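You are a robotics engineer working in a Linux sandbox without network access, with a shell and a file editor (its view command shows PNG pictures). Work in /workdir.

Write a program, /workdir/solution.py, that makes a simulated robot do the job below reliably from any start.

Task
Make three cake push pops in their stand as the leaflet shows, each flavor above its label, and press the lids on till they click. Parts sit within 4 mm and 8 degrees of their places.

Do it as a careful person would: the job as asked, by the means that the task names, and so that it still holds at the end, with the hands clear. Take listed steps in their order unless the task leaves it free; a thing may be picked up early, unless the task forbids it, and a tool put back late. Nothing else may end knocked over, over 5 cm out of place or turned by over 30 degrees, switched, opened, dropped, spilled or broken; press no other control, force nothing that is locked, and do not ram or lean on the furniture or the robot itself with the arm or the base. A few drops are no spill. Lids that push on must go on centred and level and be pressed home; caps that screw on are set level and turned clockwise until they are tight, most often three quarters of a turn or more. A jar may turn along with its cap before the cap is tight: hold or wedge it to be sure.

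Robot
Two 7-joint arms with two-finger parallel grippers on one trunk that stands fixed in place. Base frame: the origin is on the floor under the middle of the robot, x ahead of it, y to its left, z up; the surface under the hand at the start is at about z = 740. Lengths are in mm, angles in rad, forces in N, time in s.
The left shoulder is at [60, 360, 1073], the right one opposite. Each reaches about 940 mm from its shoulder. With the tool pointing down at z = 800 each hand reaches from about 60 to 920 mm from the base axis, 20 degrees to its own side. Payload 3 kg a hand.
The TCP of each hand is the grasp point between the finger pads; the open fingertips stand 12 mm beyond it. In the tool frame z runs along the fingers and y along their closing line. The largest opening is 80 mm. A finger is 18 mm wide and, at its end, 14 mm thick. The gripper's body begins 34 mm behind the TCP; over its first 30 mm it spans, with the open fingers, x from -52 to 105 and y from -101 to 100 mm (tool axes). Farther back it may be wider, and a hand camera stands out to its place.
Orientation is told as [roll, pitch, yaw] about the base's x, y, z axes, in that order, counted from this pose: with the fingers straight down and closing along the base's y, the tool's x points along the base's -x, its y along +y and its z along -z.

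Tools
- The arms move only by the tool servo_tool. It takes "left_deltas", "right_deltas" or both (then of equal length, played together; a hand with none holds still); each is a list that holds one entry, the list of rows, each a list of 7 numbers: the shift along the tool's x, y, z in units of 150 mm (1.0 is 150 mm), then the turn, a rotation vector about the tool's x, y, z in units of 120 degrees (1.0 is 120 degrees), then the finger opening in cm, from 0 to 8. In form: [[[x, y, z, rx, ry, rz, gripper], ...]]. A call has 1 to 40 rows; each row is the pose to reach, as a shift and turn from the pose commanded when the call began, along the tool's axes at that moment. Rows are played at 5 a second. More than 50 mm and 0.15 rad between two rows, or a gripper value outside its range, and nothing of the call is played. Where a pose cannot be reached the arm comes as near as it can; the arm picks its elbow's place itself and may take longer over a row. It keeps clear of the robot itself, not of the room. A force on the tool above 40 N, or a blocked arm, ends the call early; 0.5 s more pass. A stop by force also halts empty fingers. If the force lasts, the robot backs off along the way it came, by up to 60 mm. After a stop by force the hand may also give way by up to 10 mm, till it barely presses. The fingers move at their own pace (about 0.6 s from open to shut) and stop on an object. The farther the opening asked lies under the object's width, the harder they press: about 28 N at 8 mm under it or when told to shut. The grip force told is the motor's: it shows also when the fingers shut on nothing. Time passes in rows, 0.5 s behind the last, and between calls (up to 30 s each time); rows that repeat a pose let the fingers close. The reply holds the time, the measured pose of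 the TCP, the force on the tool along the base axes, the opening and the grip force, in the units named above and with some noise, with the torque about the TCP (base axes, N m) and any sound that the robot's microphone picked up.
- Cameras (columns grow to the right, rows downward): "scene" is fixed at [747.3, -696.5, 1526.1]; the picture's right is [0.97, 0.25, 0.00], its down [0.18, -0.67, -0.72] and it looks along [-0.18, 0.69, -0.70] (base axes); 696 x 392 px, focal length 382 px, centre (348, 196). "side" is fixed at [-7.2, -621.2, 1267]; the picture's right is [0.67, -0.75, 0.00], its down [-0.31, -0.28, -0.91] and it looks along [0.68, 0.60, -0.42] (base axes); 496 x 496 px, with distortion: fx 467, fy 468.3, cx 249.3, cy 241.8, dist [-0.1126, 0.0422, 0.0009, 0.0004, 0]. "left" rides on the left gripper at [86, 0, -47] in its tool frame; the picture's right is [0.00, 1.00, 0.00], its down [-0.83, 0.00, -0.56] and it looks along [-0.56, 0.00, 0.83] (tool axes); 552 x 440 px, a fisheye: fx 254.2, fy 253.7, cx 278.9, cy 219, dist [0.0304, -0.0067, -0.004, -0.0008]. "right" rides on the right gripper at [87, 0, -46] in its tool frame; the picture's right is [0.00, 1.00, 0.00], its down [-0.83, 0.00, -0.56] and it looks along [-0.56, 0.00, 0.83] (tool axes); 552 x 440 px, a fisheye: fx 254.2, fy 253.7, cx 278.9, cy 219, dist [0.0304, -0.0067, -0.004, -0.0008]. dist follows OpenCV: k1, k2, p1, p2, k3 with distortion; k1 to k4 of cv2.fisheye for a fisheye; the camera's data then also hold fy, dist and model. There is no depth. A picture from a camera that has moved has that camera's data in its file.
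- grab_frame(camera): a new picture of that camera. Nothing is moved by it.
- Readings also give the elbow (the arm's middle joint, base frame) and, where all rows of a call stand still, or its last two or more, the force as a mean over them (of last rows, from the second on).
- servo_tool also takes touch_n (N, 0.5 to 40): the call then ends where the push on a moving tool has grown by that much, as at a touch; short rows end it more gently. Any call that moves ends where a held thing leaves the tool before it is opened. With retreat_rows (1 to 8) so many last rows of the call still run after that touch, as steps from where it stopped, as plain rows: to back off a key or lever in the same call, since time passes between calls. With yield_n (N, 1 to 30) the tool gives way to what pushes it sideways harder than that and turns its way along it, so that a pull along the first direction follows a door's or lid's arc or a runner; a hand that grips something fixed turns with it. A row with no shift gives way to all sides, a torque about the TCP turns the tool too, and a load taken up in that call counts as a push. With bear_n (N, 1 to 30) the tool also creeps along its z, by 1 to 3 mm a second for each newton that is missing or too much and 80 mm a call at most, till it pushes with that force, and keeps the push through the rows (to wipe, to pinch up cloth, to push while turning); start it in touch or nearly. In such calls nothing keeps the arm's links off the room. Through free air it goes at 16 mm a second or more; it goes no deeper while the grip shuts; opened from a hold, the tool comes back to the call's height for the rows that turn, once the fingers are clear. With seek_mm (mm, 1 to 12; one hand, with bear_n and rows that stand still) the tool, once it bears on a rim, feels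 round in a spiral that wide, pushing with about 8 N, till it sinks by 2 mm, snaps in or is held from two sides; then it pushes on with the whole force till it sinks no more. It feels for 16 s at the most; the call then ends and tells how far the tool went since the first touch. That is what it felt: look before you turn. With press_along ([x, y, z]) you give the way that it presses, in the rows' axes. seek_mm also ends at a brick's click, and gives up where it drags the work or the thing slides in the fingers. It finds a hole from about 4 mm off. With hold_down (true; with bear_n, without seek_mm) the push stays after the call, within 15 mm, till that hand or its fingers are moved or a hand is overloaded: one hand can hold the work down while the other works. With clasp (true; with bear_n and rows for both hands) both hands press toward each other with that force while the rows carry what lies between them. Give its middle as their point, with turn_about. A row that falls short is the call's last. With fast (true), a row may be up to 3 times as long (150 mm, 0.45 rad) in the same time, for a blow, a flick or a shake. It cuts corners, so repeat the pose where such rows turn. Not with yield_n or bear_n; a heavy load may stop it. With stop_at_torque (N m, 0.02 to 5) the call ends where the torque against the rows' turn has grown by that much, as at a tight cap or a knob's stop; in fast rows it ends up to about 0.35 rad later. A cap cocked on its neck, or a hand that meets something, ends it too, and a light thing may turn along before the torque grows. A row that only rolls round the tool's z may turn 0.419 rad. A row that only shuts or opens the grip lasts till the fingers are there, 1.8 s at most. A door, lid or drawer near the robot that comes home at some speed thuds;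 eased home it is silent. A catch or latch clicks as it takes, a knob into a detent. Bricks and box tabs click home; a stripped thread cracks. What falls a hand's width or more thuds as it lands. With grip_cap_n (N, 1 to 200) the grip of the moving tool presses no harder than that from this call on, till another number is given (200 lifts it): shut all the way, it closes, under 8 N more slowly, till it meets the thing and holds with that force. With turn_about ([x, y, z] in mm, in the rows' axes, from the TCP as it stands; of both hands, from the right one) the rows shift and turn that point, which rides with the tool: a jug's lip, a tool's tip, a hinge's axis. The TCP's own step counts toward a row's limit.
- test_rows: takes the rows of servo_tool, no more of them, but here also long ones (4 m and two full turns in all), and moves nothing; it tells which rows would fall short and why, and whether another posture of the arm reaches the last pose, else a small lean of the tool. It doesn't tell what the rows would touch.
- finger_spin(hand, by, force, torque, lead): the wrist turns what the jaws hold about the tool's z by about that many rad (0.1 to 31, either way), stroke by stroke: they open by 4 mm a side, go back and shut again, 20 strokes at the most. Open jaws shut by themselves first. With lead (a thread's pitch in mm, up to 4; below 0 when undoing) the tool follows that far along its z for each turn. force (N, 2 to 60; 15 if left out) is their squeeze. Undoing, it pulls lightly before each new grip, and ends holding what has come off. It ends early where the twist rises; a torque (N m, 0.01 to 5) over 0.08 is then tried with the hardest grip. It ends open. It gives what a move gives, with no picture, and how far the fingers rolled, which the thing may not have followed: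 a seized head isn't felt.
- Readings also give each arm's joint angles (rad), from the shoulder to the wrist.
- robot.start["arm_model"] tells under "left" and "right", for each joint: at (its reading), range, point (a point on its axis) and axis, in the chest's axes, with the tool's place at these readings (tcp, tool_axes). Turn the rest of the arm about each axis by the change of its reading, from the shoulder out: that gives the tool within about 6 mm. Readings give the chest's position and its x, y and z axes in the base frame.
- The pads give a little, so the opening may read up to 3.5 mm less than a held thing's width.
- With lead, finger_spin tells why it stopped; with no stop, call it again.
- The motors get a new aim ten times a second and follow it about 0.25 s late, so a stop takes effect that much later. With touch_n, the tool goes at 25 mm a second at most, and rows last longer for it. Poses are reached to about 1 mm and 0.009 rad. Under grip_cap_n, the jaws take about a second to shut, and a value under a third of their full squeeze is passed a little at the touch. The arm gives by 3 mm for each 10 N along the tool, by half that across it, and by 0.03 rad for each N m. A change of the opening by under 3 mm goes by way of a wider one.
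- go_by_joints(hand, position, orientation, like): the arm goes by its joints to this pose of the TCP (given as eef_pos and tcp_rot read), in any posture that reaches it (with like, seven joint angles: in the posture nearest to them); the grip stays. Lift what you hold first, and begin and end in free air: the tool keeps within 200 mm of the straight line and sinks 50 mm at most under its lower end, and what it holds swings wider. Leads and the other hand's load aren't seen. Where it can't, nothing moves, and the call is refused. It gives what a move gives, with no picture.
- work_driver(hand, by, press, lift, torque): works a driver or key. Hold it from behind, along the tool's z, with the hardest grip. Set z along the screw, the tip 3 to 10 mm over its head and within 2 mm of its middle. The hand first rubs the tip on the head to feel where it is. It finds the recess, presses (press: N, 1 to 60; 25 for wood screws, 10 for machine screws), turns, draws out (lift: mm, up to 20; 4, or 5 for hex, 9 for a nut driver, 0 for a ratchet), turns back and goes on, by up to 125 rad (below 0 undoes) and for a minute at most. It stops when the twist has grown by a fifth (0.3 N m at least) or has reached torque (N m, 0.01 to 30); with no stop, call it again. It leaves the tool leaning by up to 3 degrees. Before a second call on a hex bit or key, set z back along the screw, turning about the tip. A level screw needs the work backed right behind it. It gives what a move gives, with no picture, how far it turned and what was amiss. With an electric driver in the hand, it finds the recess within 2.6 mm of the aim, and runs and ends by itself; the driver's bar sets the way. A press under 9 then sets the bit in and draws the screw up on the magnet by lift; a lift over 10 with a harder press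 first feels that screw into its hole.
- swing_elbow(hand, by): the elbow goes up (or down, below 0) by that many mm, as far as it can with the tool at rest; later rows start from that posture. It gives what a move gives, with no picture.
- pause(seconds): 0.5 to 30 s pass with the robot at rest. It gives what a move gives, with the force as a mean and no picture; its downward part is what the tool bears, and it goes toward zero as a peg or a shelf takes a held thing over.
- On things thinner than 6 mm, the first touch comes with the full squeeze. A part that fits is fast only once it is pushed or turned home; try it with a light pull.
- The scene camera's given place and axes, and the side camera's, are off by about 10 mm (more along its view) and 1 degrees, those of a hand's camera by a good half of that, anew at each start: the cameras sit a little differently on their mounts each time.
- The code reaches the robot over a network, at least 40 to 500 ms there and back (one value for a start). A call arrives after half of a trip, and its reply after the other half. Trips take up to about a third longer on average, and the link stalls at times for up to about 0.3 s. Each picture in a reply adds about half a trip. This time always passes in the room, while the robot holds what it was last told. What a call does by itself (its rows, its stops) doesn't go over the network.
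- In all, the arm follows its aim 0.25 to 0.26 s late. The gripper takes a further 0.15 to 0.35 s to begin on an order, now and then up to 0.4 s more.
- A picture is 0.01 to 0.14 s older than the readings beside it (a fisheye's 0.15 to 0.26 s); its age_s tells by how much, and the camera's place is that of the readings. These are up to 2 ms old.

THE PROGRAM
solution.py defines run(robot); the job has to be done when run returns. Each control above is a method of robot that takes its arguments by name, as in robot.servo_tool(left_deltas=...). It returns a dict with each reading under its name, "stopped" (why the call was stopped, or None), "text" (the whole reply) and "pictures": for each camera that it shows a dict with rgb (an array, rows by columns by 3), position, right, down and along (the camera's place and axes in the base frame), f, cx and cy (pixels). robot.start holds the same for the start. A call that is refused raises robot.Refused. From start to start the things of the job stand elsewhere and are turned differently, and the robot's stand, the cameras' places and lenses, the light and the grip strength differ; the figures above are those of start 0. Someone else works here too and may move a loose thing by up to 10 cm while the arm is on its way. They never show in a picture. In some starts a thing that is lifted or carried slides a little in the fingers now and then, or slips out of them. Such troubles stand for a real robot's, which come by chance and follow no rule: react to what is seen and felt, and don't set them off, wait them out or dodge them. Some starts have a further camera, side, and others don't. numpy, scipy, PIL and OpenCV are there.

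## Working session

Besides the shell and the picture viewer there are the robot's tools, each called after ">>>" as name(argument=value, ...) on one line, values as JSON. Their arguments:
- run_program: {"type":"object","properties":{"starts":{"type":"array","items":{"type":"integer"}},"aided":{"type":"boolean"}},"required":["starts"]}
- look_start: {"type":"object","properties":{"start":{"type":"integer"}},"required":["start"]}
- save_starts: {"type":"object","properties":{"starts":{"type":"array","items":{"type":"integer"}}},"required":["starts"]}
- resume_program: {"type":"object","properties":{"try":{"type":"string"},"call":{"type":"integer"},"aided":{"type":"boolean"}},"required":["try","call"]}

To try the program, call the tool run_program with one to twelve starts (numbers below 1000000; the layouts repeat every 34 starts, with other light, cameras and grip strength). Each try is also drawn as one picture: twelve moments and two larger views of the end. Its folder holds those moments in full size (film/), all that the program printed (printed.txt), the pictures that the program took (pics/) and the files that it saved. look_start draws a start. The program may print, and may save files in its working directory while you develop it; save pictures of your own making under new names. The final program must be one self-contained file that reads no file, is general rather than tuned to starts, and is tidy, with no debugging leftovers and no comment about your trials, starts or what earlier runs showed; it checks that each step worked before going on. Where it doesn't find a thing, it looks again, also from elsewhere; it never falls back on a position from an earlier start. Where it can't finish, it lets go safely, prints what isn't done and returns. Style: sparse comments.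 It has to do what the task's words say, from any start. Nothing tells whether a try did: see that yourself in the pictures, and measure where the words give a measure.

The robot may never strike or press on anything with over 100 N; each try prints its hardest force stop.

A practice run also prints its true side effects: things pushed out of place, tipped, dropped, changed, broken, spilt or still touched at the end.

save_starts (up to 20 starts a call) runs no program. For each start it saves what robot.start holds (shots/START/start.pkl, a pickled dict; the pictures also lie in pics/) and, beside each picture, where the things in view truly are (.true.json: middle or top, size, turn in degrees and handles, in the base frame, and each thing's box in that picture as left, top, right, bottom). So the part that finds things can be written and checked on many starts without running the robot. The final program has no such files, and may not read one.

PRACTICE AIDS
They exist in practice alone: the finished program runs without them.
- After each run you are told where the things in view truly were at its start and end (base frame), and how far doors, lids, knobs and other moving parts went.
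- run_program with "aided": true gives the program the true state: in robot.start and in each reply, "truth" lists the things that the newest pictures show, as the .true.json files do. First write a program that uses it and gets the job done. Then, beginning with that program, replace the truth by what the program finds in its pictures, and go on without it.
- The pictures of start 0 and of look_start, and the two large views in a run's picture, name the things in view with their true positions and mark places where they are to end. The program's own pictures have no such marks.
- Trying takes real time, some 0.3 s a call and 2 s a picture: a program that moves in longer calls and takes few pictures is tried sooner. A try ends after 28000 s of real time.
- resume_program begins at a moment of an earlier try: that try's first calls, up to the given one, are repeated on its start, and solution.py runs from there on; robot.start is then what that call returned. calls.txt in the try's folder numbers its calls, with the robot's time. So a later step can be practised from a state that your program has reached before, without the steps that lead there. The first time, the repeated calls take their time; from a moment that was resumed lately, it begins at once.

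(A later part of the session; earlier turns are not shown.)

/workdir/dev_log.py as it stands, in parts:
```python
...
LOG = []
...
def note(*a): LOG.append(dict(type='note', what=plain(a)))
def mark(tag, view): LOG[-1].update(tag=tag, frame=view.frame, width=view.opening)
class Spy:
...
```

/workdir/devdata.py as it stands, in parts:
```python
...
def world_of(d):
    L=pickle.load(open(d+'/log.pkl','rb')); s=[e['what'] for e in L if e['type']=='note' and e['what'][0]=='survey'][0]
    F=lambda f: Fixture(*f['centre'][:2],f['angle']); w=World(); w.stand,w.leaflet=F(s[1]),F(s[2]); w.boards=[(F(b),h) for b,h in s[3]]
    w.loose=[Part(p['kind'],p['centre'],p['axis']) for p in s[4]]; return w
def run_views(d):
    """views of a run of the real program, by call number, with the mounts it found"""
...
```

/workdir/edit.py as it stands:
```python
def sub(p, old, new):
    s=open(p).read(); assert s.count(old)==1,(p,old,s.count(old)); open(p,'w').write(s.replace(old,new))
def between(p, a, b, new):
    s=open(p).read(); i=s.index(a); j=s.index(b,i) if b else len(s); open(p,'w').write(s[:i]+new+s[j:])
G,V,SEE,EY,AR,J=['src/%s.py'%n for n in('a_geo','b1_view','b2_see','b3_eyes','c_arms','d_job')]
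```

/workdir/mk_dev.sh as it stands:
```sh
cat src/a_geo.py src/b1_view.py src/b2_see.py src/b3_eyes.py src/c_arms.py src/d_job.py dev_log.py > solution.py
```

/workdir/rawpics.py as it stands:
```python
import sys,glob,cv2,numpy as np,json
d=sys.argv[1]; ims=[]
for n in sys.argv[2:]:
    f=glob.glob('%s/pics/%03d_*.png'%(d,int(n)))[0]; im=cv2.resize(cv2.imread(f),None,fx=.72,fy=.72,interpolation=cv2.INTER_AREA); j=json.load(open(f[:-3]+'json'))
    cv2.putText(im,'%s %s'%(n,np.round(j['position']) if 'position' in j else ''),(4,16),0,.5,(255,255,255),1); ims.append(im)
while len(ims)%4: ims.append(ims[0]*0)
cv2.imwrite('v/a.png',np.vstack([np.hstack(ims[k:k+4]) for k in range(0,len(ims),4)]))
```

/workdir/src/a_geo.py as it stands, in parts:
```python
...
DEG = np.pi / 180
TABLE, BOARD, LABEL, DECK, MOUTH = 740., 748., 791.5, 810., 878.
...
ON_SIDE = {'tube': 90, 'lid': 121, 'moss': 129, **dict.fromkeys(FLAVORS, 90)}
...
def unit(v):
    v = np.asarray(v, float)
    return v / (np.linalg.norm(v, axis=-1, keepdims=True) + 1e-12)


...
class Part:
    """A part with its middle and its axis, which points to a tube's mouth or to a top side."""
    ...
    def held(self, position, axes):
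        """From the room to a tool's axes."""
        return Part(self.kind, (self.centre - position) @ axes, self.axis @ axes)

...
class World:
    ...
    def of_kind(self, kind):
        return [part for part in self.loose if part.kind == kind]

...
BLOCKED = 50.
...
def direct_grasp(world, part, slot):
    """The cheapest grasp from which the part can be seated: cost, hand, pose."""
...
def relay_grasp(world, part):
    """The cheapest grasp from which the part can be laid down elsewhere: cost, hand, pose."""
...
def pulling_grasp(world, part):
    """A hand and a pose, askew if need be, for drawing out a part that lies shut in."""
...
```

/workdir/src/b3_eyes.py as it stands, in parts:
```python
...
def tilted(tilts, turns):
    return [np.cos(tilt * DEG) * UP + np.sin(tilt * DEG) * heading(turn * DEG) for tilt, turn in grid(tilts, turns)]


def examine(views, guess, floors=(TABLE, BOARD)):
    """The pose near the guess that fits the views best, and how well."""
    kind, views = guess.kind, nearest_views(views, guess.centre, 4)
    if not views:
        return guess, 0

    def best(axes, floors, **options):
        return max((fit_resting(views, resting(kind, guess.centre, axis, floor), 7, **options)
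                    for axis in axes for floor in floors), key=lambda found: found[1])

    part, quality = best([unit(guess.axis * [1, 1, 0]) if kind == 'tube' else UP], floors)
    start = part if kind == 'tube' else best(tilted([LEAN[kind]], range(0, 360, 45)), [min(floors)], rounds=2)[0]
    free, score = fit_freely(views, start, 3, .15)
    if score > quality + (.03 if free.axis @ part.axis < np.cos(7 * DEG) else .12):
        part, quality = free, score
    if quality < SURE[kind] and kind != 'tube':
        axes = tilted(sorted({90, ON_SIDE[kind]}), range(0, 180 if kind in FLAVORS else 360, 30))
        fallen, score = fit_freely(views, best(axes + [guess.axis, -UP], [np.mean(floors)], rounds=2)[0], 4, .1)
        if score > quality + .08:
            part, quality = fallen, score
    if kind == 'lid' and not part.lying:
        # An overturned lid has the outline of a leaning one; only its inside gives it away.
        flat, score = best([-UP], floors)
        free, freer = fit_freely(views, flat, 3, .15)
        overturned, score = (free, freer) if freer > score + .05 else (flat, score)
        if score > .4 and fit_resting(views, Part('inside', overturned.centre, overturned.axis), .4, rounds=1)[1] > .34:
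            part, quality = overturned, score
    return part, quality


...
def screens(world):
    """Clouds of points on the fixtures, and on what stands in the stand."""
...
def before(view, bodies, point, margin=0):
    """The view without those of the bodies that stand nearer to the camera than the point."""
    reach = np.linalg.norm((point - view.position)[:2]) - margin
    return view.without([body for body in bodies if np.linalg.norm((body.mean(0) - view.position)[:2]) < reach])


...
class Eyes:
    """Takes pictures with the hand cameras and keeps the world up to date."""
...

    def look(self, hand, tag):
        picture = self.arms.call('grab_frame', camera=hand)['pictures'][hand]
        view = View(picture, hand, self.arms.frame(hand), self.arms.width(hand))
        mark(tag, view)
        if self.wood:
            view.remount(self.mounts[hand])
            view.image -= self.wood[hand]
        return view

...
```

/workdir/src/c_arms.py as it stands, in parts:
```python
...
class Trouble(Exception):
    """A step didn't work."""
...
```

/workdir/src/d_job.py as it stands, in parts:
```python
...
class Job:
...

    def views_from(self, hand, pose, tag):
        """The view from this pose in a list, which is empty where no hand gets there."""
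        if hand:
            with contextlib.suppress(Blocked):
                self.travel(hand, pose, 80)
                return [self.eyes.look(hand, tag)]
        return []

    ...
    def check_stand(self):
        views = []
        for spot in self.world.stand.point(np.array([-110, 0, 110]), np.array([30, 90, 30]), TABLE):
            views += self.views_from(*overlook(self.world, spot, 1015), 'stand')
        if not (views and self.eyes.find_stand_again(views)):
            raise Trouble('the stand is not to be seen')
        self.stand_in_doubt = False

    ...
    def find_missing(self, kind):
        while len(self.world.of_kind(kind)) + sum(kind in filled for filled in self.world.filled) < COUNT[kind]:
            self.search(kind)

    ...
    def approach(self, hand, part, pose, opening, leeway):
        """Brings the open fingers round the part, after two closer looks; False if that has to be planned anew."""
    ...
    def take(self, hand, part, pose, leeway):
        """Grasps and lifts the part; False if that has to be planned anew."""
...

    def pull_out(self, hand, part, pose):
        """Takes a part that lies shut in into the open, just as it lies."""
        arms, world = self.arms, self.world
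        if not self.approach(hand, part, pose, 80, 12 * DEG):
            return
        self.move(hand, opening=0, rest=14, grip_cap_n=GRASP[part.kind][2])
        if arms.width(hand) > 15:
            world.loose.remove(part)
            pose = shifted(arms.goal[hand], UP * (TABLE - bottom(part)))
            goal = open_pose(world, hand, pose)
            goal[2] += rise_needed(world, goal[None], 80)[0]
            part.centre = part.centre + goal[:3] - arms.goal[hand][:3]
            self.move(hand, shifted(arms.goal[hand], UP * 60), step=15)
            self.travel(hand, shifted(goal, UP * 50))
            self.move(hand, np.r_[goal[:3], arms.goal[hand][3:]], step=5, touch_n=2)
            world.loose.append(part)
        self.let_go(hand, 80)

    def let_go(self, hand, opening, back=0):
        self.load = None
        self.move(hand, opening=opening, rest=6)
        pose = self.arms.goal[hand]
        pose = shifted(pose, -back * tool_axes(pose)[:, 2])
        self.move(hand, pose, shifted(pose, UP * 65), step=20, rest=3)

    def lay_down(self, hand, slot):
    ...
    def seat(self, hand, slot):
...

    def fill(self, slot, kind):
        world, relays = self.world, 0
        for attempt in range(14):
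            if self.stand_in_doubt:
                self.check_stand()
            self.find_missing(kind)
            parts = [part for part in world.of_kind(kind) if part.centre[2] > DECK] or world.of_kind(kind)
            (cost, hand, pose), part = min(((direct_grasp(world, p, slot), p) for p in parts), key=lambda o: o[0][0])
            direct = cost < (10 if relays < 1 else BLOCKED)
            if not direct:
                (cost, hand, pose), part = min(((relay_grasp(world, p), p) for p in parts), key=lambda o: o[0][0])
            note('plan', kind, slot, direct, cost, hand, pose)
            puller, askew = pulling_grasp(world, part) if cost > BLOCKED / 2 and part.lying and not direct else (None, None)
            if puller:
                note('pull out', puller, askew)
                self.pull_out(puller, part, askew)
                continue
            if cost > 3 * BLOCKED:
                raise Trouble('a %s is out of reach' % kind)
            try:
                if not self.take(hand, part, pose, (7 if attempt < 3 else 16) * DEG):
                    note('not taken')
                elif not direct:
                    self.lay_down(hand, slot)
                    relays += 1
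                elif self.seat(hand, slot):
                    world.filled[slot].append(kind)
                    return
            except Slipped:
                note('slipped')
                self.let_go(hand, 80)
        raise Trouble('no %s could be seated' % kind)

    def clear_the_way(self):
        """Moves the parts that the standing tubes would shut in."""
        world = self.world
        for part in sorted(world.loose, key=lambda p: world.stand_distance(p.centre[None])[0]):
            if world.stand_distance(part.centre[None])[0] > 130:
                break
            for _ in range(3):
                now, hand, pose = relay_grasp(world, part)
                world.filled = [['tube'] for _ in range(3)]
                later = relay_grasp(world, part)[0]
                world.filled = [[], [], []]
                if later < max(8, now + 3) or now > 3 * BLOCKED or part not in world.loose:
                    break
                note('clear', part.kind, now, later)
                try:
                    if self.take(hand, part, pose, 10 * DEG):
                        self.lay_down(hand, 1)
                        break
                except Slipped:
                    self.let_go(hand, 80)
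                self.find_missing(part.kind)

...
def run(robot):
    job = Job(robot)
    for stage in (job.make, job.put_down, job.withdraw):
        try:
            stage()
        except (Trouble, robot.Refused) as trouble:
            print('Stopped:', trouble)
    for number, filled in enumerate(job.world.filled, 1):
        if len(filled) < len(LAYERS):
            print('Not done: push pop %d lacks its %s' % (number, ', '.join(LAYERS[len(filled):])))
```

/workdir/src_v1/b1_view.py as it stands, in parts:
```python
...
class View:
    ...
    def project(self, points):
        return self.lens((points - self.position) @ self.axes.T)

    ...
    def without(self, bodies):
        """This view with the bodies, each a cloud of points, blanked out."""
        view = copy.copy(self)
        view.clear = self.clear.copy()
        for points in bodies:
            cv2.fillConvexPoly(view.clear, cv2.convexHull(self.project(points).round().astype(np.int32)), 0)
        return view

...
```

View /workdir/v/a.png

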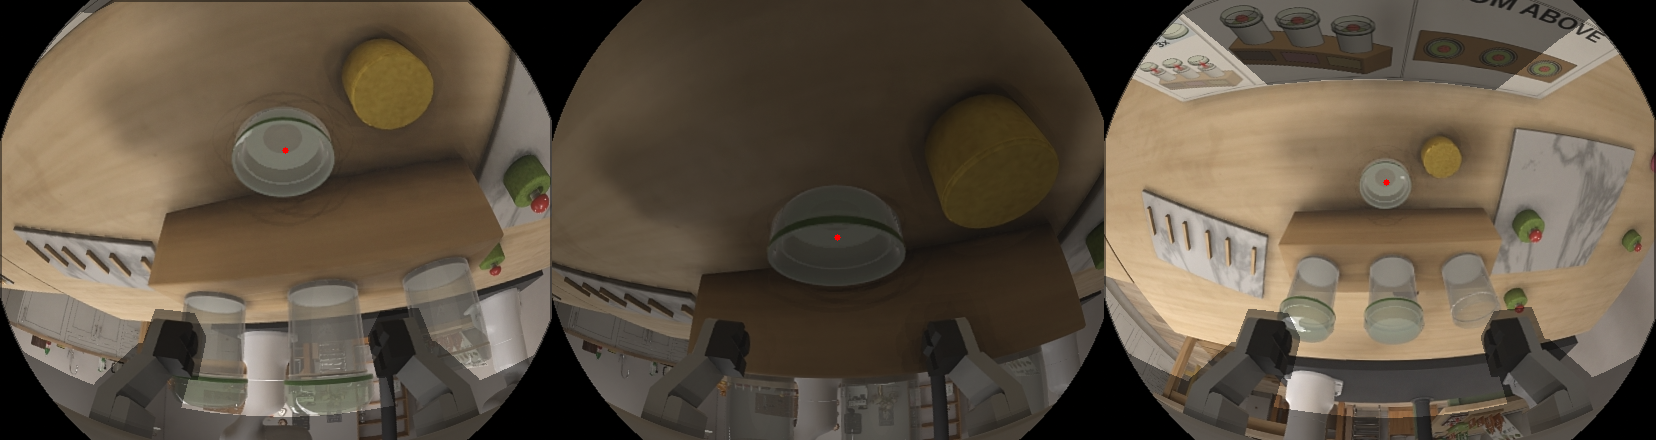

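```bash
cd /workdir && cat > e1.py <<'E'
exec(open('edit.py').read())
sub(V,"""            cv2.fillConvexPoly(view.clear, cv2.convexHull(self.project(points).round().astype(np.int32)), 0)
""","""            ahead = points[unit(points - self.position) @ self.axes[2] > -.1]
            if len(ahead):
                cv2.fillConvexPoly(view.clear, cv2.convexHull(self.project(ahead).round().astype(np.int32)), 0)
""")
E
python e1.py; OMP_NUM_THREADS=1 python - <<'E'
exec(open('/workdir/devdata.py').read())
for d,n in (('runs/024_start21',215),('runs/020_start32',444)):
    get,L=run_views(d); w=world_of(d); w.filled=[['tube']]*3
    i=[i for i,e in enumerate(L) if e.get('n')==n][0]; c=L[i+1]['what'][2]
    v=before(get(n),screens(w),c,-15); p,q=examine([v],Part('lid',c)); print(v.clear.mean(),p.centre,p.axis,q,[(t['centre'],t['tilt']) for t in L[i]['truth'] if 'lid' in t['name']])
E
sh mk_dev.sh
```

```text
0.79221016 [716.4  137.97 752.  ] [ 0.  0. -1.] 0.5860257616882302 [([716.0, 137.0, 752.0], 180), ([633.0, 130.0, 882.0], 0), ([632.0, 216.0, 882.0], 0)]
0.7154603 [878.92 158.82 759.8 ] [0. 0. 1.] 0.3348021018705887 [([692.0, -90.0, 882.0], 0), ([698.0, -7.0, 882.0], 0), ([868.0, 161.0, 767.0], 39)]
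```

```bash
cd /workdir && cat > e1.py <<'E'
import re
exec(open('edit.py').read())
sub(EY,"tilted(sorted({90, ON_SIDE[kind]}),","tilted(sorted({45, 90, ON_SIDE[kind]}),")
sub(EY,"def look(self, hand, tag):","def look(self, hand):")
sub(EY,"        mark(tag, view)\n","")
s=open(J).read()
s=re.sub(r"look\((hand|self\.active), (?:'\w+'|tag)\)",r"look(\1)",s)
s=re.sub(r"(views_from\(\*.*\)), '\w+'\)",r"\1)",s).replace("def views_from(self, hand, pose, tag)","def views_from(self, hand, pose)")
open(J,'w').write(s)
between(J,"    def fill(self","    def clear_the_way",'''    def fill(self, slot, kind):
        """Seats a part of this kind, laying it down first where it can't be grasped as it has to be held."""
        world, relays = self.world, 0
        for attempt in range(16):
            if self.stand_in_doubt:
                self.check_stand()
            self.find_missing(kind)
            parts = [part for part in world.of_kind(kind) if part.centre[2] > DECK] or world.of_kind(kind)
            (cost, hand, pose), part = min(((direct_grasp(world, p, slot), p) for p in parts), key=lambda o: o[0][0])
            direct = cost < (BLOCKED if relays else 10)
            if not direct:
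                (cost, hand, pose), part = min(((relay_grasp(world, p), p) for p in parts), key=lambda o: o[0][0])
            note('plan', kind, slot, direct, cost, hand, pose)
            if not direct and cost > BLOCKED / 2 and part.lying and self.pull_out(part):
                continue
            if cost > 3 * BLOCKED:
                raise Trouble('a %s is out of reach' % kind)
            try:
                if not self.take(hand, part, pose, (7 if attempt < 3 else 16) * DEG):
                    note('not taken')
                    continue
                if not direct:
                    self.lay_down(hand, slot)
                    relays += 1
                elif self.seat(hand, slot):
                    world.filled[slot].append(kind)
                    return
            except Slipped:
                note('slipped')
                self.let_go(hand, 80)
        raise Trouble('no %s could be seated' % kind)

''')
sub(J,'''    def pull_out(self, hand, part, pose):
        """Takes a part that lies shut in into the open, just as it lies."""
        arms, world = self.arms, self.world
        if not self.approach(hand, part, pose, 80, 12 * DEG):
            return
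''','''    def pull_out(self, part):
        """Tries to take a part that lies shut in into the open, just as it lies; False if no grasp reaches it."""
        arms, world = self.arms, self.world
        hand, pose = pulling_grasp(world, part)
        note('pull out', hand, pose)
        if not (hand and self.approach(hand, part, pose, 80, 12 * DEG)):
            return bool(hand)
''')
sub(J,"""            world.loose.append(part)
        self.let_go(hand, 80)
""","""            world.loose.append(part)
        self.let_go(hand, 80)
        return True
""")
sub(J,"        except (Trouble, robot.Refused) as trouble:","        except Exception as trouble:")
s=open('dev_log.py').read()
s=s.replace("def mark(tag, view): LOG[-1].update(tag=tag, frame=view.frame, width=view.opening)","""import sys
TAGS = dict(read_labels='labels', check_stand='stand', approach='pick', lay_down='relay', line_up='align', inspect='placed')
real_look = Eyes.look
def look(self, hand):
    view = real_look(self, hand); f = sys._getframe(1); f = f.f_back if f.f_code.co_name == 'views_from' else f
    LOG[-1].update(tag=TAGS.get(f.f_code.co_name, f.f_code.co_name), frame=view.frame, width=view.opening); return view
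Eyes.look = look
real_make = Job.make
def make(self):
    try: real_make(self)
    except Trouble: raise
    except Exception: print(traceback.format_exc()[-900:]); raise
Job.make = make""")
open('dev_log.py','w').write(s)
E
python e1.py; cat > mk_final.sh <<'E'
cat src/a_geo.py src/b1_view.py src/b2_see.py src/b3_eyes.py src/c_arms.py src/d_job.py | grep -v '^ *note(' > final.py
E
sh mk_final.sh; python -c "import final"; grep -n "note\|mark(\|tag" final.py; python -m pyflakes final.py 2>&1 | head; grep -n "views_from\|\.look(" final.py | cut -c1-150; sh mk_dev.sh; python -c "import solution"
```

```text
1807:    for stage in (job.make, job.put_down, job.withdraw):
1809:            stage()
python3.13: No module named pyflakes
1454:    def views_from(self, hand, pose):
1459:                return [self.eyes.look(hand)]
1469:                    views.append(self.eyes.look(hand))
1486:            views += self.views_from(*facing_pose(self.world, *looks.pop(0)))
1491:            views += self.views_from(*overlook(self.world, spot, 1015))
1504:            fresh = self.views_from(*overlook(world, spot))
1526:            if not self.eyes.find_again(part, self.eyes.look(hand)):
1598:        self.load = self.eyes.in_hand(self.eyes.look(hand), self.load) or self.load
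1617:            view = self.eyes.look(hand)
1687:        views = [self.eyes.look(self.active)]
1691:        views += self.views_from(*overlook(self.world, self.world.hole(slot, MOUTH), avoid=yaw))
```

>>> run_program(starts=[1003,1010,1017,1024,1031,1038,1045,1052,1059,1066], aided=true)

```text
start 1003: the program ran to its end; ended at 920 s after 309 calls; force stops 0; side effects: none; picture: runs/025_start1003/film.png
truly, at the start (base frame, mm): push pop stand middle [587.0, 63.0, 775.0], turned 67.0 degrees; push pop tube middle [645.0, 290.0, 773.0], turned -80.0 degrees; push pop tube middle [632.0, 371.0, 773.0], turned -80.0 degrees; push pop tube middle [617.0, 456.0, 773.0], turned -80.0 degrees; cocoa sponge round middle [582.0, -169.0, 760.0], turned -81.0 degrees; berry sponge round middle [722.0, 122.0, 752.0], turned 90.0 degrees; lemon sponge round middle [659.0, -216.0, 760.0], turned -76.0 degrees; moss sponge round middle [544.0, -399.0, 761.0], turned -17.0 degrees; moss sponge round middle [566.0, -234.0, 769.0], turned -169.0 degrees; moss sponge round middle [713.0, -308.0, 769.0], turned 130.0 degrees; push pop lid middle [844.0, -205.0, 752.0], turned -17.0 degrees; push pop lid middle [649.0, -434.0, 752.0], turned -104.0 degrees; push pop lid middle [864.0, -352.0, 752.0], turned -154.0 degrees; marble sponge board middle [668.0, -230.0, 744.0], turned -90.0 degrees; marble tube board middle [637.0, 374.0, 748.0], turned -80.0 degrees; push pop leaflet middle [932.0, 81.0, 873.0], turned -91.0 degrees
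truly, at the end (base frame, mm): push pop stand middle [587.0, 63.0, 775.0], turned 67.0 degrees; push pop tube middle [620.0, 141.0, 814.0], turned -154.0 degrees; push pop tube middle [553.0, -15.0, 814.0], turned 172.0 degrees; push pop tube middle [586.0, 63.0, 814.0], turned 175.0 degrees; cocoa sponge round middle [553.0, -15.0, 826.0], turned -81.0 degrees; berry sponge round middle [587.0, 62.0, 826.0], turned 90.0 degrees; lemon sponge round middle [620.0, 141.0, 826.0], turned -75.0 degrees; moss sponge round middle [619.0, 140.0, 860.0], turned -47.0 degrees; moss sponge round middle [585.0, 62.0, 860.0], turned -178.0 degrees; moss sponge round middle [552.0, -15.0, 860.0], turned 123.0 degrees; push pop lid middle [586.0, 63.0, 882.0], turned 72.0 degrees; push pop lid middle [553.0, -15.0, 882.0], turned -84.0 degrees; push pop lid middle [620.0, 141.0, 882.0], turned -132.0 degrees; marble tube board middle [637.0, 374.0, 748.0], turned -80.0 degrees

start 1010: the program ran to its end; ended at 704 s after 257 calls; force stops 0; side effects: none; picture: runs/025_start1010/film.png
truly, at the start (base frame, mm): push pop stand middle [661.0, -54.0, 775.0], turned 175.0 degrees; push pop tube middle [627.0, 94.0, 773.0], turned -67.0 degrees; push pop tube middle [596.0, 170.0, 773.0], turned -67.0 degrees; push pop tube middle [562.0, 249.0, 773.0], turned -67.0 degrees; cocoa sponge round middle [777.0, -374.0, 760.0], turned 110.0 degrees; berry sponge round middle [492.0, -458.0, 752.0], turned -80.0 degrees; lemon sponge round middle [538.0, -177.0, 752.0], turned 134.0 degrees; moss sponge round middle [764.0, -488.0, 769.0], turned -128.0 degrees; moss sponge round middle [632.0, -526.0, 761.0], turned 106.0 degrees; moss sponge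 round middle [715.0, -168.0, 761.0], turned -108.0 degrees; push pop lid middle [692.0, -307.0, 760.0], turned 30.0 degrees; push pop lid middle [890.0, -316.0, 752.0], turned 7.0 degrees; push pop lid middle [529.0, -318.0, 752.0], turned 171.0 degrees; marble tube board middle [600.0, 174.0, 748.0], turned -67.0 degrees; push pop leaflet middle [943.0, -23.0, 873.0], turned -93.0 degrees
truly, at the end (base frame, mm): push pop stand middle [661.0, -54.0, 775.0], turned 175.0 degrees; push pop tube middle [576.0, -46.0, 814.0], turned -171.0 degrees; push pop tube middle [660.0, -55.0, 814.0], turned -172.0 degrees; push pop tube middle [745.0, -61.0, 814.0], turned 177.0 degrees; cocoa sponge round middle [746.0, -62.0, 826.0], turned 112.0 degrees; berry sponge round middle [660.0, -55.0, 826.0], turned -78.0 degrees; lemon sponge round middle [576.0, -46.0, 826.0], turned 136.0 degrees; moss sponge round middle [745.0, -61.0, 860.0], turned -125.0 degrees; moss sponge round middle [575.0, -46.0, 860.0], turned 108.0 degrees; moss sponge round middle [661.0, -54.0, 860.0], turned -106.0 degrees; push pop lid middle [745.0, -61.0, 882.0], turned 25.0 degrees; push pop lid middle [576.0, -46.0, 882.0], turned 121.0 degrees; push pop lid middle [660.0, -55.0, 882.0], turned 174.0 degrees

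start 1017: the program ran to its end; ended at 846 s after 299 calls; force stops 0; side effects: none; picture: runs/025_start1017/film.png
truly, at the start (base frame, mm): push pop stand middle [493.0, 117.0, 775.0], turned 170.0 degrees; push pop tube middle [591.0, 295.0, 773.0], turned -119.0 degrees; push pop tube middle [631.0, 367.0, 773.0], turned -119.0 degrees; push pop tube middle [672.0, 443.0, 773.0], turned -119.0 degrees; cocoa sponge round middle [477.0, -169.0, 752.0], turned -86.0 degrees; berry sponge round middle [710.0, 120.0, 752.0], turned -168.0 degrees; lemon sponge round middle [750.0, -389.0, 752.0], turned 5.0 degrees; moss sponge round middle [595.0, -45.0, 766.0], turned -174.0 degrees; moss sponge round middle [415.0, -300.0, 761.0], turned 6.0 degrees; moss sponge round middle [706.0, -290.0, 769.0], turned 86.0 degrees; push pop lid middle [757.0, -47.0, 757.0], turned 173.0 degrees; push pop lid middle [450.0, -23.0, 752.0], turned -49.0 degrees; push pop lid middle [627.0, -392.0, 752.0], turned -99.0 degrees; marble tube board middle [637.0, 366.0, 748.0], turned -119.0 degrees; marble sponge board middle [668.0, -180.0, 744.0], turned -90.0 degrees
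truly, at the end (base frame, mm): push pop stand middle [493.0, 117.0, 775.0], turned 170.0 degrees; push pop tube middle [576.0, 103.0, 814.0], turned -177.0 degrees; push pop tube middle [494.0, 118.0, 814.0], turned -173.0 degrees; push pop tube middle [410.0, 132.0, 814.0], turned 172.0 degrees; cocoa sponge round middle [576.0, 103.0, 826.0], turned -82.0 degrees; berry sponge round middle [494.0, 118.0, 826.0], turned -170.0 degrees; lemon sponge round middle [411.0, 133.0, 826.0], turned 3.0 degrees; moss sponge round middle [493.0, 120.0, 860.0], turned -170.0 degrees; moss sponge round middle [410.0, 132.0, 860.0], turned -11.0 degrees; moss sponge round middle [577.0, 103.0, 860.0], turned 83.0 degrees; push pop lid middle [410.0, 132.0, 882.0], turned -100.0 degrees; push pop lid middle [576.0, 103.0, 882.0], turned -52.0 degrees; push pop lid middle [494.0, 118.0, 882.0], turned -105.0 degrees; marble tube board middle [637.0, 366.0, 748.0], turned -119.0 degrees

start 1024: the program ran to its end; ended at 876 s after 307 calls; force stops 0; side effects: none; picture: runs/025_start1024/film.png
truly, at the start (base frame, mm): push pop stand middle [549.0, 236.0, 775.0], turned -166.0 degrees; push pop tube middle [740.0, 405.0, 773.0], turned -75.0 degrees; push pop tube middle [719.0, 484.0, 773.0], turned -75.0 degrees; push pop tube middle [696.0, 567.0, 773.0], turned -75.0 degrees; cocoa sponge round middle [772.0, -16.0, 758.0], turned -98.0 degrees; berry sponge round middle [543.0, 48.0, 759.0], turned -60.0 degrees; lemon sponge round middle [519.0, -178.0, 760.0], turned -56.0 degrees; moss sponge round middle [809.0, -171.0, 761.0], turned -102.0 degrees; moss sponge round middle [908.0, -153.0, 761.0], turned -123.0 degrees; moss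 sponge round middle [605.0, 121.0, 761.0], turned 105.0 degrees; push pop lid middle [751.0, 229.0, 752.0], turned -107.0 degrees; push pop lid middle [623.0, -95.0, 760.0], turned 73.0 degrees; push pop lid middle [624.0, -239.0, 752.0], turned -56.0 degrees; marble tube board middle [724.0, 488.0, 748.0], turned -75.0 degrees; marble sponge board middle [633.0, -88.0, 744.0], turned -97.0 degrees
truly, at the end (base frame, mm): push pop stand middle [549.0, 236.0, 775.0], turned -166.0 degrees; push pop tube middle [549.0, 237.0, 814.0], turned -146.0 degrees; push pop tube middle [468.0, 216.0, 814.0], turned -145.0 degrees; push pop tube middle [632.0, 255.0, 814.0], turned -178.0 degrees; cocoa sponge round middle [632.0, 257.0, 826.0], turned -25.0 degrees; berry sponge round middle [548.0, 236.0, 826.0], turned -63.0 degrees; lemon sponge round middle [467.0, 216.0, 826.0], turned -57.0 degrees; moss sponge round middle [548.0, 238.0, 860.0], turned -81.0 degrees; moss sponge round middle [467.0, 216.0, 860.0], turned 32.0 degrees; moss sponge round middle [631.0, 255.0, 860.0], turned 103.0 degrees; push pop lid middle [632.0, 255.0, 882.0], turned -108.0 degrees; push pop lid middle [549.0, 237.0, 882.0], turned 73.0 degrees; push pop lid middle [468.0, 216.0, 882.0], turned -103.0 degrees

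start 1031: the program ran to its end; ended at 739 s after 277 calls; force stops 0; side effects: none; picture: runs/025_start1031/film.png
truly, at the start (base frame, mm): push pop stand middle [574.0, -2.0, 775.0], turned -15.0 degrees; push pop tube middle [690.0, 202.0, 773.0], turned -71.0 degrees; push pop tube middle [663.0, 280.0, 773.0], turned -71.0 degrees; push pop tube middle [636.0, 361.0, 773.0], turned -71.0 degrees; cocoa sponge round middle [495.0, -155.0, 752.0], turned 28.0 degrees; berry sponge round middle [703.0, -158.0, 752.0], turned -88.0 degrees; lemon sponge round middle [437.0, -256.0, 752.0], turned 82.0 degrees; moss sponge round middle [615.0, -164.0, 761.0], turned 19.0 degrees; moss sponge round middle [602.0, -400.0, 769.0], turned 148.0 degrees; moss sponge round middle [659.0, -256.0, 769.0], turned 103.0 degrees; push pop lid middle [587.0, -530.0, 752.0], turned -59.0 degrees; push pop lid middle [750.0, -313.0, 760.0], turned -42.0 degrees; push pop lid middle [865.0, -351.0, 752.0], turned 18.0 degrees; marble sponge board middle [668.0, -330.0, 744.0], turned -90.0 degrees; marble tube board middle [668.0, 284.0, 748.0], turned -71.0 degrees
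truly, at the end (base frame, mm): push pop stand middle [574.0, -2.0, 775.0], turned -15.0 degrees; push pop tube middle [493.0, 20.0, 814.0], turned 178.0 degrees; push pop tube middle [573.0, -1.0, 814.0], turned -180.0 degrees; push pop tube middle [657.0, -25.0, 814.0], turned 166.0 degrees; cocoa sponge round middle [493.0, 20.0, 826.0], turned 26.0 degrees; berry sponge round middle [573.0, -3.0, 826.0], turned -89.0 degrees; lemon sponge round middle [656.0, -26.0, 826.0], turned 82.0 degrees; moss sponge round middle [573.0, -3.0, 860.0], turned 18.0 degrees; moss sponge round middle [493.0, 20.0, 860.0], turned 140.0 degrees; moss sponge round middle [656.0, -25.0, 860.0], turned 102.0 degrees; push pop lid middle [493.0, 20.0, 882.0], turned -34.0 degrees; push pop lid middle [657.0, -25.0, 883.0], turned -43.0 degrees; push pop lid middle [573.0, -1.0, 882.0], turned -35.0 degrees

start 1038: the program ran to its end; ended at 850 s after 294 calls; force stops 0; side effects: none; picture: runs/025_start1038/film.png
truly, at the start (base frame, mm): push pop stand middle [512.0, 185.0, 775.0], turned -153.0 degrees; push pop tube middle [612.0, 433.0, 773.0], turned -56.0 degrees; push pop tube middle [566.0, 501.0, 773.0], turned -56.0 degrees; push pop tube middle [519.0, 573.0, 773.0], turned -56.0 degrees; cocoa sponge round middle [484.0, 16.0, 752.0], turned 158.0 degrees; berry sponge round middle [699.0, 116.0, 752.0], turned 121.0 degrees; lemon sponge round middle [619.0, 16.0, 760.0], turned -9.0 degrees; moss sponge round middle [772.0, 139.0, 761.0], turned -83.0 degrees; moss sponge round middle [763.0, 334.0, 761.0], turned 50.0 degrees; moss sponge round middle [887.0, -64.0, 761.0], turned -79.0 degrees; push pop lid middle [711.0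, -131.0, 760.0], turned -136.0 degrees; push pop lid middle [735.0, -275.0, 752.0], turned -54.0 degrees; push pop lid middle [745.0, 37.0, 760.0], turned -8.0 degrees; marble sponge board middle [668.0, -80.0, 744.0], turned -90.0 degrees; marble tube board middle [570.0, 506.0, 748.0], turned -56.0 degrees
truly, at the end (base frame, mm): push pop stand middle [512.0, 185.0, 775.0], turned -153.0 degrees; push pop tube middle [437.0, 146.0, 814.0], turned 163.0 degrees; push pop tube middle [512.0, 187.0, 814.0], turned 163.0 degrees; push pop tube middle [587.0, 224.0, 814.0], turned 175.0 degrees; cocoa sponge round middle [587.0, 225.0, 826.0], turned 155.0 degrees; berry sponge round middle [513.0, 188.0, 826.0], turned 120.0 degrees; lemon sponge round middle [438.0, 147.0, 826.0], turned -13.0 degrees; moss sponge round middle [511.0, 187.0, 860.0], turned -100.0 degrees; moss sponge round middle [587.0, 223.0, 860.0], turned 48.0 degrees; moss sponge round middle [437.0, 147.0, 860.0], turned 37.0 degrees; push pop lid middle [512.0, 187.0, 882.0], turned -139.0 degrees; push pop lid middle [437.0, 146.0, 882.0], turned -55.0 degrees; push pop lid middle [587.0, 224.0, 882.0], turned -65.0 degrees; marble tube board middle [570.0, 506.0, 748.0], turned -56.0 degrees

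start 1045: the program ran to its end; ended at 812 s after 297 calls; force stops 0; side effects: none; picture: runs/025_start1045/film.png
truly, at the start (base frame, mm): push pop stand middle [701.0, 147.0, 775.0], turned -109.0 degrees; push pop tube middle [577.0, 367.0, 773.0], turned -89.0 degrees; push pop tube middle [576.0, 449.0, 773.0], turned -89.0 degrees; push pop tube middle [575.0, 535.0, 773.0], turned -89.0 degrees; cocoa sponge round middle [563.0, 61.0, 752.0], turned 166.0 degrees; berry sponge round middle [587.0, -213.0, 760.0], turned -177.0 degrees; lemon sponge round middle [823.0, -116.0, 752.0], turned 2.0 degrees; moss sponge round middle [436.0, 107.0, 761.0], turned 109.0 degrees; moss sponge round middle [866.0, -184.0, 761.0], turned -133.0 degrees; moss sponge round middle [743.0, -127.0, 769.0], turned 9.0 degrees; push pop lid middle [617.0, -309.0, 752.0], turned -71.0 degrees; push pop lid middle [537.0, 152.0, 752.0], turned 110.0 degrees; push pop lid middle [521.0, -137.0, 752.0], turned 173.0 degrees; marble sponge board middle [668.0, -130.0, 744.0], turned -90.0 degrees; marble tube board middle [582.0, 451.0, 748.0], turned -89.0 degrees
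truly, at the end (base frame, mm): push pop stand middle [701.0, 147.0, 775.0], turned -109.0 degrees; push pop tube middle [673.0, 66.0, 814.0], turned -172.0 degrees; push pop tube middle [700.0, 146.0, 814.0], turned 128.0 degrees; push pop tube middle [729.0, 226.0, 814.0], turned -178.0 degrees; cocoa sponge round middle [728.0, 225.0, 826.0], turned -172.0 degrees; berry sponge round middle [701.0, 146.0, 826.0], turned 178.0 degrees; lemon sponge round middle [674.0, 66.0, 826.0], turned 6.0 degrees; moss sponge round middle [727.0, 226.0, 860.0], turned 113.0 degrees; moss sponge round middle [701.0, 145.0, 860.0], turned -130.0 degrees; moss sponge round middle [673.0, 66.0, 860.0], turned 14.0 degrees; push pop lid middle [700.0, 146.0, 882.0], turned 161.0 degrees; push pop lid middle [673.0, 66.0, 882.0], turned 128.0 degrees; push pop lid middle [729.0, 226.0, 882.0], turned -174.0 degrees; marble tube board middle [582.0, 451.0, 748.0], turned -89.0 degrees

start 1052: the program ran to its end; ended at 1117 s after 456 calls; force stops 0; side effects: none; picture: runs/025_start1052/film.png
truly, at the start (base frame, mm): push pop stand middle [698.0, -7.0, 775.0], turned -94.0 degrees; push pop tube middle [721.0, 210.0, 773.0], turned -86.0 degrees; push pop tube middle [715.0, 292.0, 773.0], turned -86.0 degrees; push pop tube middle [709.0, 378.0, 773.0], turned -86.0 degrees; cocoa sponge round middle [794.0, -316.0, 760.0], turned 80.0 degrees; berry sponge round middle [802.0, -108.0, 752.0], turned 134.0 degrees; lemon sponge round middle [499.0, -322.0, 752.0], turned 138.0 degrees; moss sponge round middle [745.0, -450.0, 761.0], turned -74.0 degrees; moss sponge round middle [551.0, 10.0, 761.0], turned 143.0 degrees; moss sponge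 round middle [919.0, -266.0, 761.0], turned 166.0 degrees; push pop lid middle [713.0, -331.0, 760.0], turned 92.0 degrees; push pop lid middle [819.0, 53.0, 752.0], turned -129.0 degrees; push pop lid middle [647.0, -193.0, 760.0], turned 177.0 degrees; marble tube board middle [721.0, 295.0, 748.0], turned -86.0 degrees; marble sponge board middle [704.0, -295.0, 744.0], turned -84.0 degrees
truly, at the end (base frame, mm): push pop stand middle [698.0, -6.0, 775.0], turned -94.0 degrees; push pop tube middle [698.0, -8.0, 814.0], turned -172.0 degrees; push pop tube middle [704.0, 79.0, 814.0], turned -163.0 degrees; push pop tube middle [692.0, -92.0, 814.0], turned -19.0 degrees; cocoa sponge round middle [704.0, 79.0, 826.0], turned 67.0 degrees; berry sponge round middle [697.0, -7.0, 826.0], turned 136.0 degrees; lemon sponge round middle [693.0, -92.0, 826.0], turned 141.0 degrees; moss sponge round middle [692.0, -92.0, 860.0], turned -71.0 degrees; moss sponge round middle [697.0, -8.0, 860.0], turned 145.0 degrees; moss sponge round middle [705.0, 77.0, 860.0], turned -65.0 degrees; push pop lid middle [692.0, -92.0, 882.0], turned 125.0 degrees; push pop lid middle [704.0, 79.0, 882.0], turned -88.0 degrees; push pop lid middle [698.0, -8.0, 882.0], turned -180.0 degrees

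start 1059: the program ran to its end; ended at 1074 s after 367 calls; force stops 0; side effects: none; picture: runs/025_start1059/film.png
truly, at the start (base frame, mm): push pop stand middle [566.0, 57.0, 775.0], turned -88.0 degrees; push pop tube middle [723.0, 116.0, 773.0], turned -92.0 degrees; push pop tube middle [727.0, 198.0, 773.0], turned -92.0 degrees; push pop tube middle [730.0, 284.0, 773.0], turned -92.0 degrees; cocoa sponge round middle [716.0, -415.0, 757.0], turned 15.0 degrees; berry sponge round middle [536.0, -222.0, 752.0], turned -53.0 degrees; lemon sponge round middle [675.0, -217.0, 760.0], turned -47.0 degrees; moss sponge round middle [668.0, -110.0, 761.0], turned 159.0 degrees; moss sponge round middle [668.0, 0.0, 761.0], turned -163.0 degrees; moss sponge round middle [922.0, -288.0, 761.0], turned 156.0 degrees; push pop lid middle [818.0, -47.0, 752.0], turned -2.0 degrees; push pop lid middle [666.0, -308.0, 760.0], turned 90.0 degrees; push pop lid middle [425.0, -246.0, 752.0], turned 116.0 degrees; marble sponge board middle [718.0, -280.0, 744.0], turned -90.0 degrees; marble tube board middle [733.0, 200.0, 748.0], turned -92.0 degrees
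truly, at the end (base frame, mm): push pop stand middle [566.0, 57.0, 775.0], turned -88.0 degrees; push pop tube middle [563.0, 143.0, 814.0], turned -166.0 degrees; push pop tube middle [566.0, 57.0, 814.0], turned -173.0 degrees; push pop tube middle [569.0, -28.0, 814.0], turned -10.0 degrees; cocoa sponge round middle [564.0, 145.0, 826.0], turned 14.0 degrees; berry sponge round middle [567.0, 55.0, 826.0], turned 0.0 degrees; lemon sponge round middle [568.0, -27.0, 826.0], turned -45.0 degrees; moss sponge round middle [565.0, 56.0, 860.0], turned 161.0 degrees; moss sponge round middle [568.0, -27.0, 860.0], turned -160.0 degrees; moss sponge round middle [564.0, 142.0, 860.0], turned -112.0 degrees; push pop lid middle [569.0, -28.0, 882.0], turned -90.0 degrees; push pop lid middle [566.0, 57.0, 882.0], turned 125.0 degrees; push pop lid middle [563.0, 143.0, 882.0], turned 119.0 degrees

start 1066: the program ran to its end; ended at 811 s after 301 calls; force stops 0; side effects: none; picture: runs/025_start1066/film.png
truly, at the start (base frame, mm): push pop stand middle [536.0, -80.0, 775.0], turned -180.0 degrees; push pop tube middle [686.0, 84.0, 773.0], turned -86.0 degrees; push pop tube middle [681.0, 165.0, 773.0], turned -86.0 degrees; push pop tube middle [675.0, 251.0, 773.0], turned -86.0 degrees; cocoa sponge round middle [433.0, -351.0, 752.0], turned 105.0 degrees; berry sponge round middle [727.0, -180.0, 752.0], turned 70.0 degrees; lemon sponge round middle [506.0, -228.0, 752.0], turned 166.0 degrees; moss sponge round middle [642.0, -426.0, 769.0], turned -15.0 degrees; moss sponge round middle [811.0, -416.0, 767.0], turned 148.0 degrees; moss sponge round middle [609.0, -215.0, 761.0], turned -63.0 degrees; push pop lid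 middle [648.0, -607.0, 752.0], turned 55.0 degrees; push pop lid middle [879.0, -547.0, 752.0], turned 4.0 degrees; push pop lid middle [697.0, -329.0, 760.0], turned -49.0 degrees; marble tube board middle [687.0, 168.0, 748.0], turned -86.0 degrees; marble sponge board middle [684.0, -417.0, 744.0], turned -89.0 degrees
truly, at the end (base frame, mm): push pop stand middle [536.0, -80.0, 775.0], turned -180.0 degrees; push pop tube middle [536.0, -80.0, 814.0], turned 5.0 degrees; push pop tube middle [451.0, -81.0, 814.0], turned 4.0 degrees; push pop tube middle [621.0, -81.0, 814.0], turned 174.0 degrees; cocoa sponge round middle [619.0, -82.0, 826.0], turned 105.0 degrees; berry sponge round middle [536.0, -81.0, 826.0], turned 70.0 degrees; lemon sponge round middle [451.0, -80.0, 826.0], turned 164.0 degrees; moss sponge round middle [620.0, -82.0, 860.0], turned -16.0 degrees; moss sponge round middle [449.0, -81.0, 860.0], turned 72.0 degrees; moss sponge round middle [537.0, -79.0, 860.0], turned -67.0 degrees; push pop lid middle [536.0, -80.0, 882.0], turned 55.0 degrees; push pop lid middle [451.0, -81.0, 882.0], turned -128.0 degrees; push pop lid middle [621.0, -81.0, 882.0], turned -48.0 degrees
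```

```bash
cd /workdir; python ev.py runs/025_* | cut -c1-1300
```

```text
025_start1003 |tu |tu |tu |co |be held(3mm,7deg,q0.65)#116 |le |mo SLIP#154@[662.7, -62.6, 864.0] thud slipped over the place#154 seated([-1  3 -1],q0.20)#157 seated([0 0 0],q0.16)#162 perched([557 -12 876],q0.22)#162 s |mo |mo SLIP#194@[594.1, -177.1, 865.9] thud slipped#194 s |mo |mo |li snap p894.1 |li snap p894.0 |li snap p894.1
025_start1010 |tu |tu |tu |co |be |le |mo |mo |mo |li snap p894.0 |li snap p894.2 |li elbow(0.3>0.3,2mm)#242 held(4mm,0deg,q0.67)#244 snap p894.0
025_start1017 |tu |tu |tu |co |be |le |mo |mo tilt15 tilt17 |mo SLIP#176@[412.0, -18.6, 928.8] thud slipped#176 s |mo |li snap p894.1 |li held(1mm,5deg,q0.58)#237 short7#242 seated([3 2 4],q0.55)#245 seated([4 2 3],q0.48)#251 perched([497 120 885],q0.50)#251 |li held(2mm,8deg,q0.66)#262 snap p894.4 |li tilt13 tilt13 snap p894.0
025_start1024 |tu> |tu |tu> |tu |tu> |tu |co tilt19 tilt19 |be tilt25 tilt24 held(3mm,3deg,q0.65)#155 |le |mo |mo |mo |li snap p893.8 |li snap p894.4 |li snap p894.0
025_start1031 |tu |tu |tu |le |be |co |mo |mo |mo held(5mm,0deg,q0.55)#183 seated([ 3 -2 -2],q0.60)#188 |li snap p895.3 |li snap p893.8 |li SLIP#244@[523.0, -157.4, 920.1] thud slipped#244 s |li again(0.45,0.37)#252 tilt11 nt#254 |li tilt11 tilt9 snap p894.0
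025_start1038 |tu short13#43 |tu |tu short17#79 |co |be |le |mo |mo |mo> |mo |li target(4mm,q0.45)#231 snap short3#237 p893.9 |li target(4mm,q0.47)#258 short3#262 snap p894.0 |li snap p894.0
025_start1045 |tu held(3mm,0deg,q0.49)#37 |tu |tu |co SLIP#91@[537.8, 154.7, 929.3] thud slipped#91 s |co |le |be |mo |mo SLIP#183@[743.2, -127.2, 833.3] slipped#183 s |mo |mo |li snap p893.8 |li snap p893.9 |li snap p894.5
025_start1052 clear#26 |tu> |tu |tu> |tu |tu> |tu |le short5#160 short5#164 short4#169 |be short7#186 short5#189 |co short6#207 short5#212 short7#217 short6#223 short6#229 short6#235 regrasp#236 |co seated([ 2 -1 -3],q0.46)#263 |mo short4#281 |mo short5#301 short4#304 |mo short6#322 short7#326 short6#331 short6#337 short5#342 short5#348 regrasp#349 |mo |li snap p893.8 |li snap p893.9 |li snap p893.9
025_start1059 |tu> |tu |tu> |tu |tu> |tu |le |be held(3mm,0deg,q0.69)#167 seated([ 2 -2 -2],q0.57)#172 |co tilt13 tilt13 |mo |mo |mo9 |li SLIP#254@[664.7, -306.6, 824.7] slipped#254 s |li tilt16 nt#264 |li snap p894.0 |li tilt15 nt#291 |li short7#305 seated([-2 -3  3],q0.48)#308 seated([ 1 -4  1],q0.57)#313 perched([564  54 881],q0.47)#313 |li nt#316 |li tilt11 nt#319 |li tilt11 tilt11 snap p893.9 |li held(2mm,7deg,q0.51)#352 snap p894.1
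025_start1066 |tu |tu> |tu |tu> |tu short3#116 |co held(1mm,8deg,q0.61)#132 held(0mm,6deg,q0.62)#134 short3#138 seated([-1  0 -4],q0.45)#141 |be short3#155 |le short3#173 |mo short3#191 |mo short3#210 |mo tilt23 tilt22 short3#230 |li snap short4#248 p894.1 |li snap p893.9 |li snap p894.4
```

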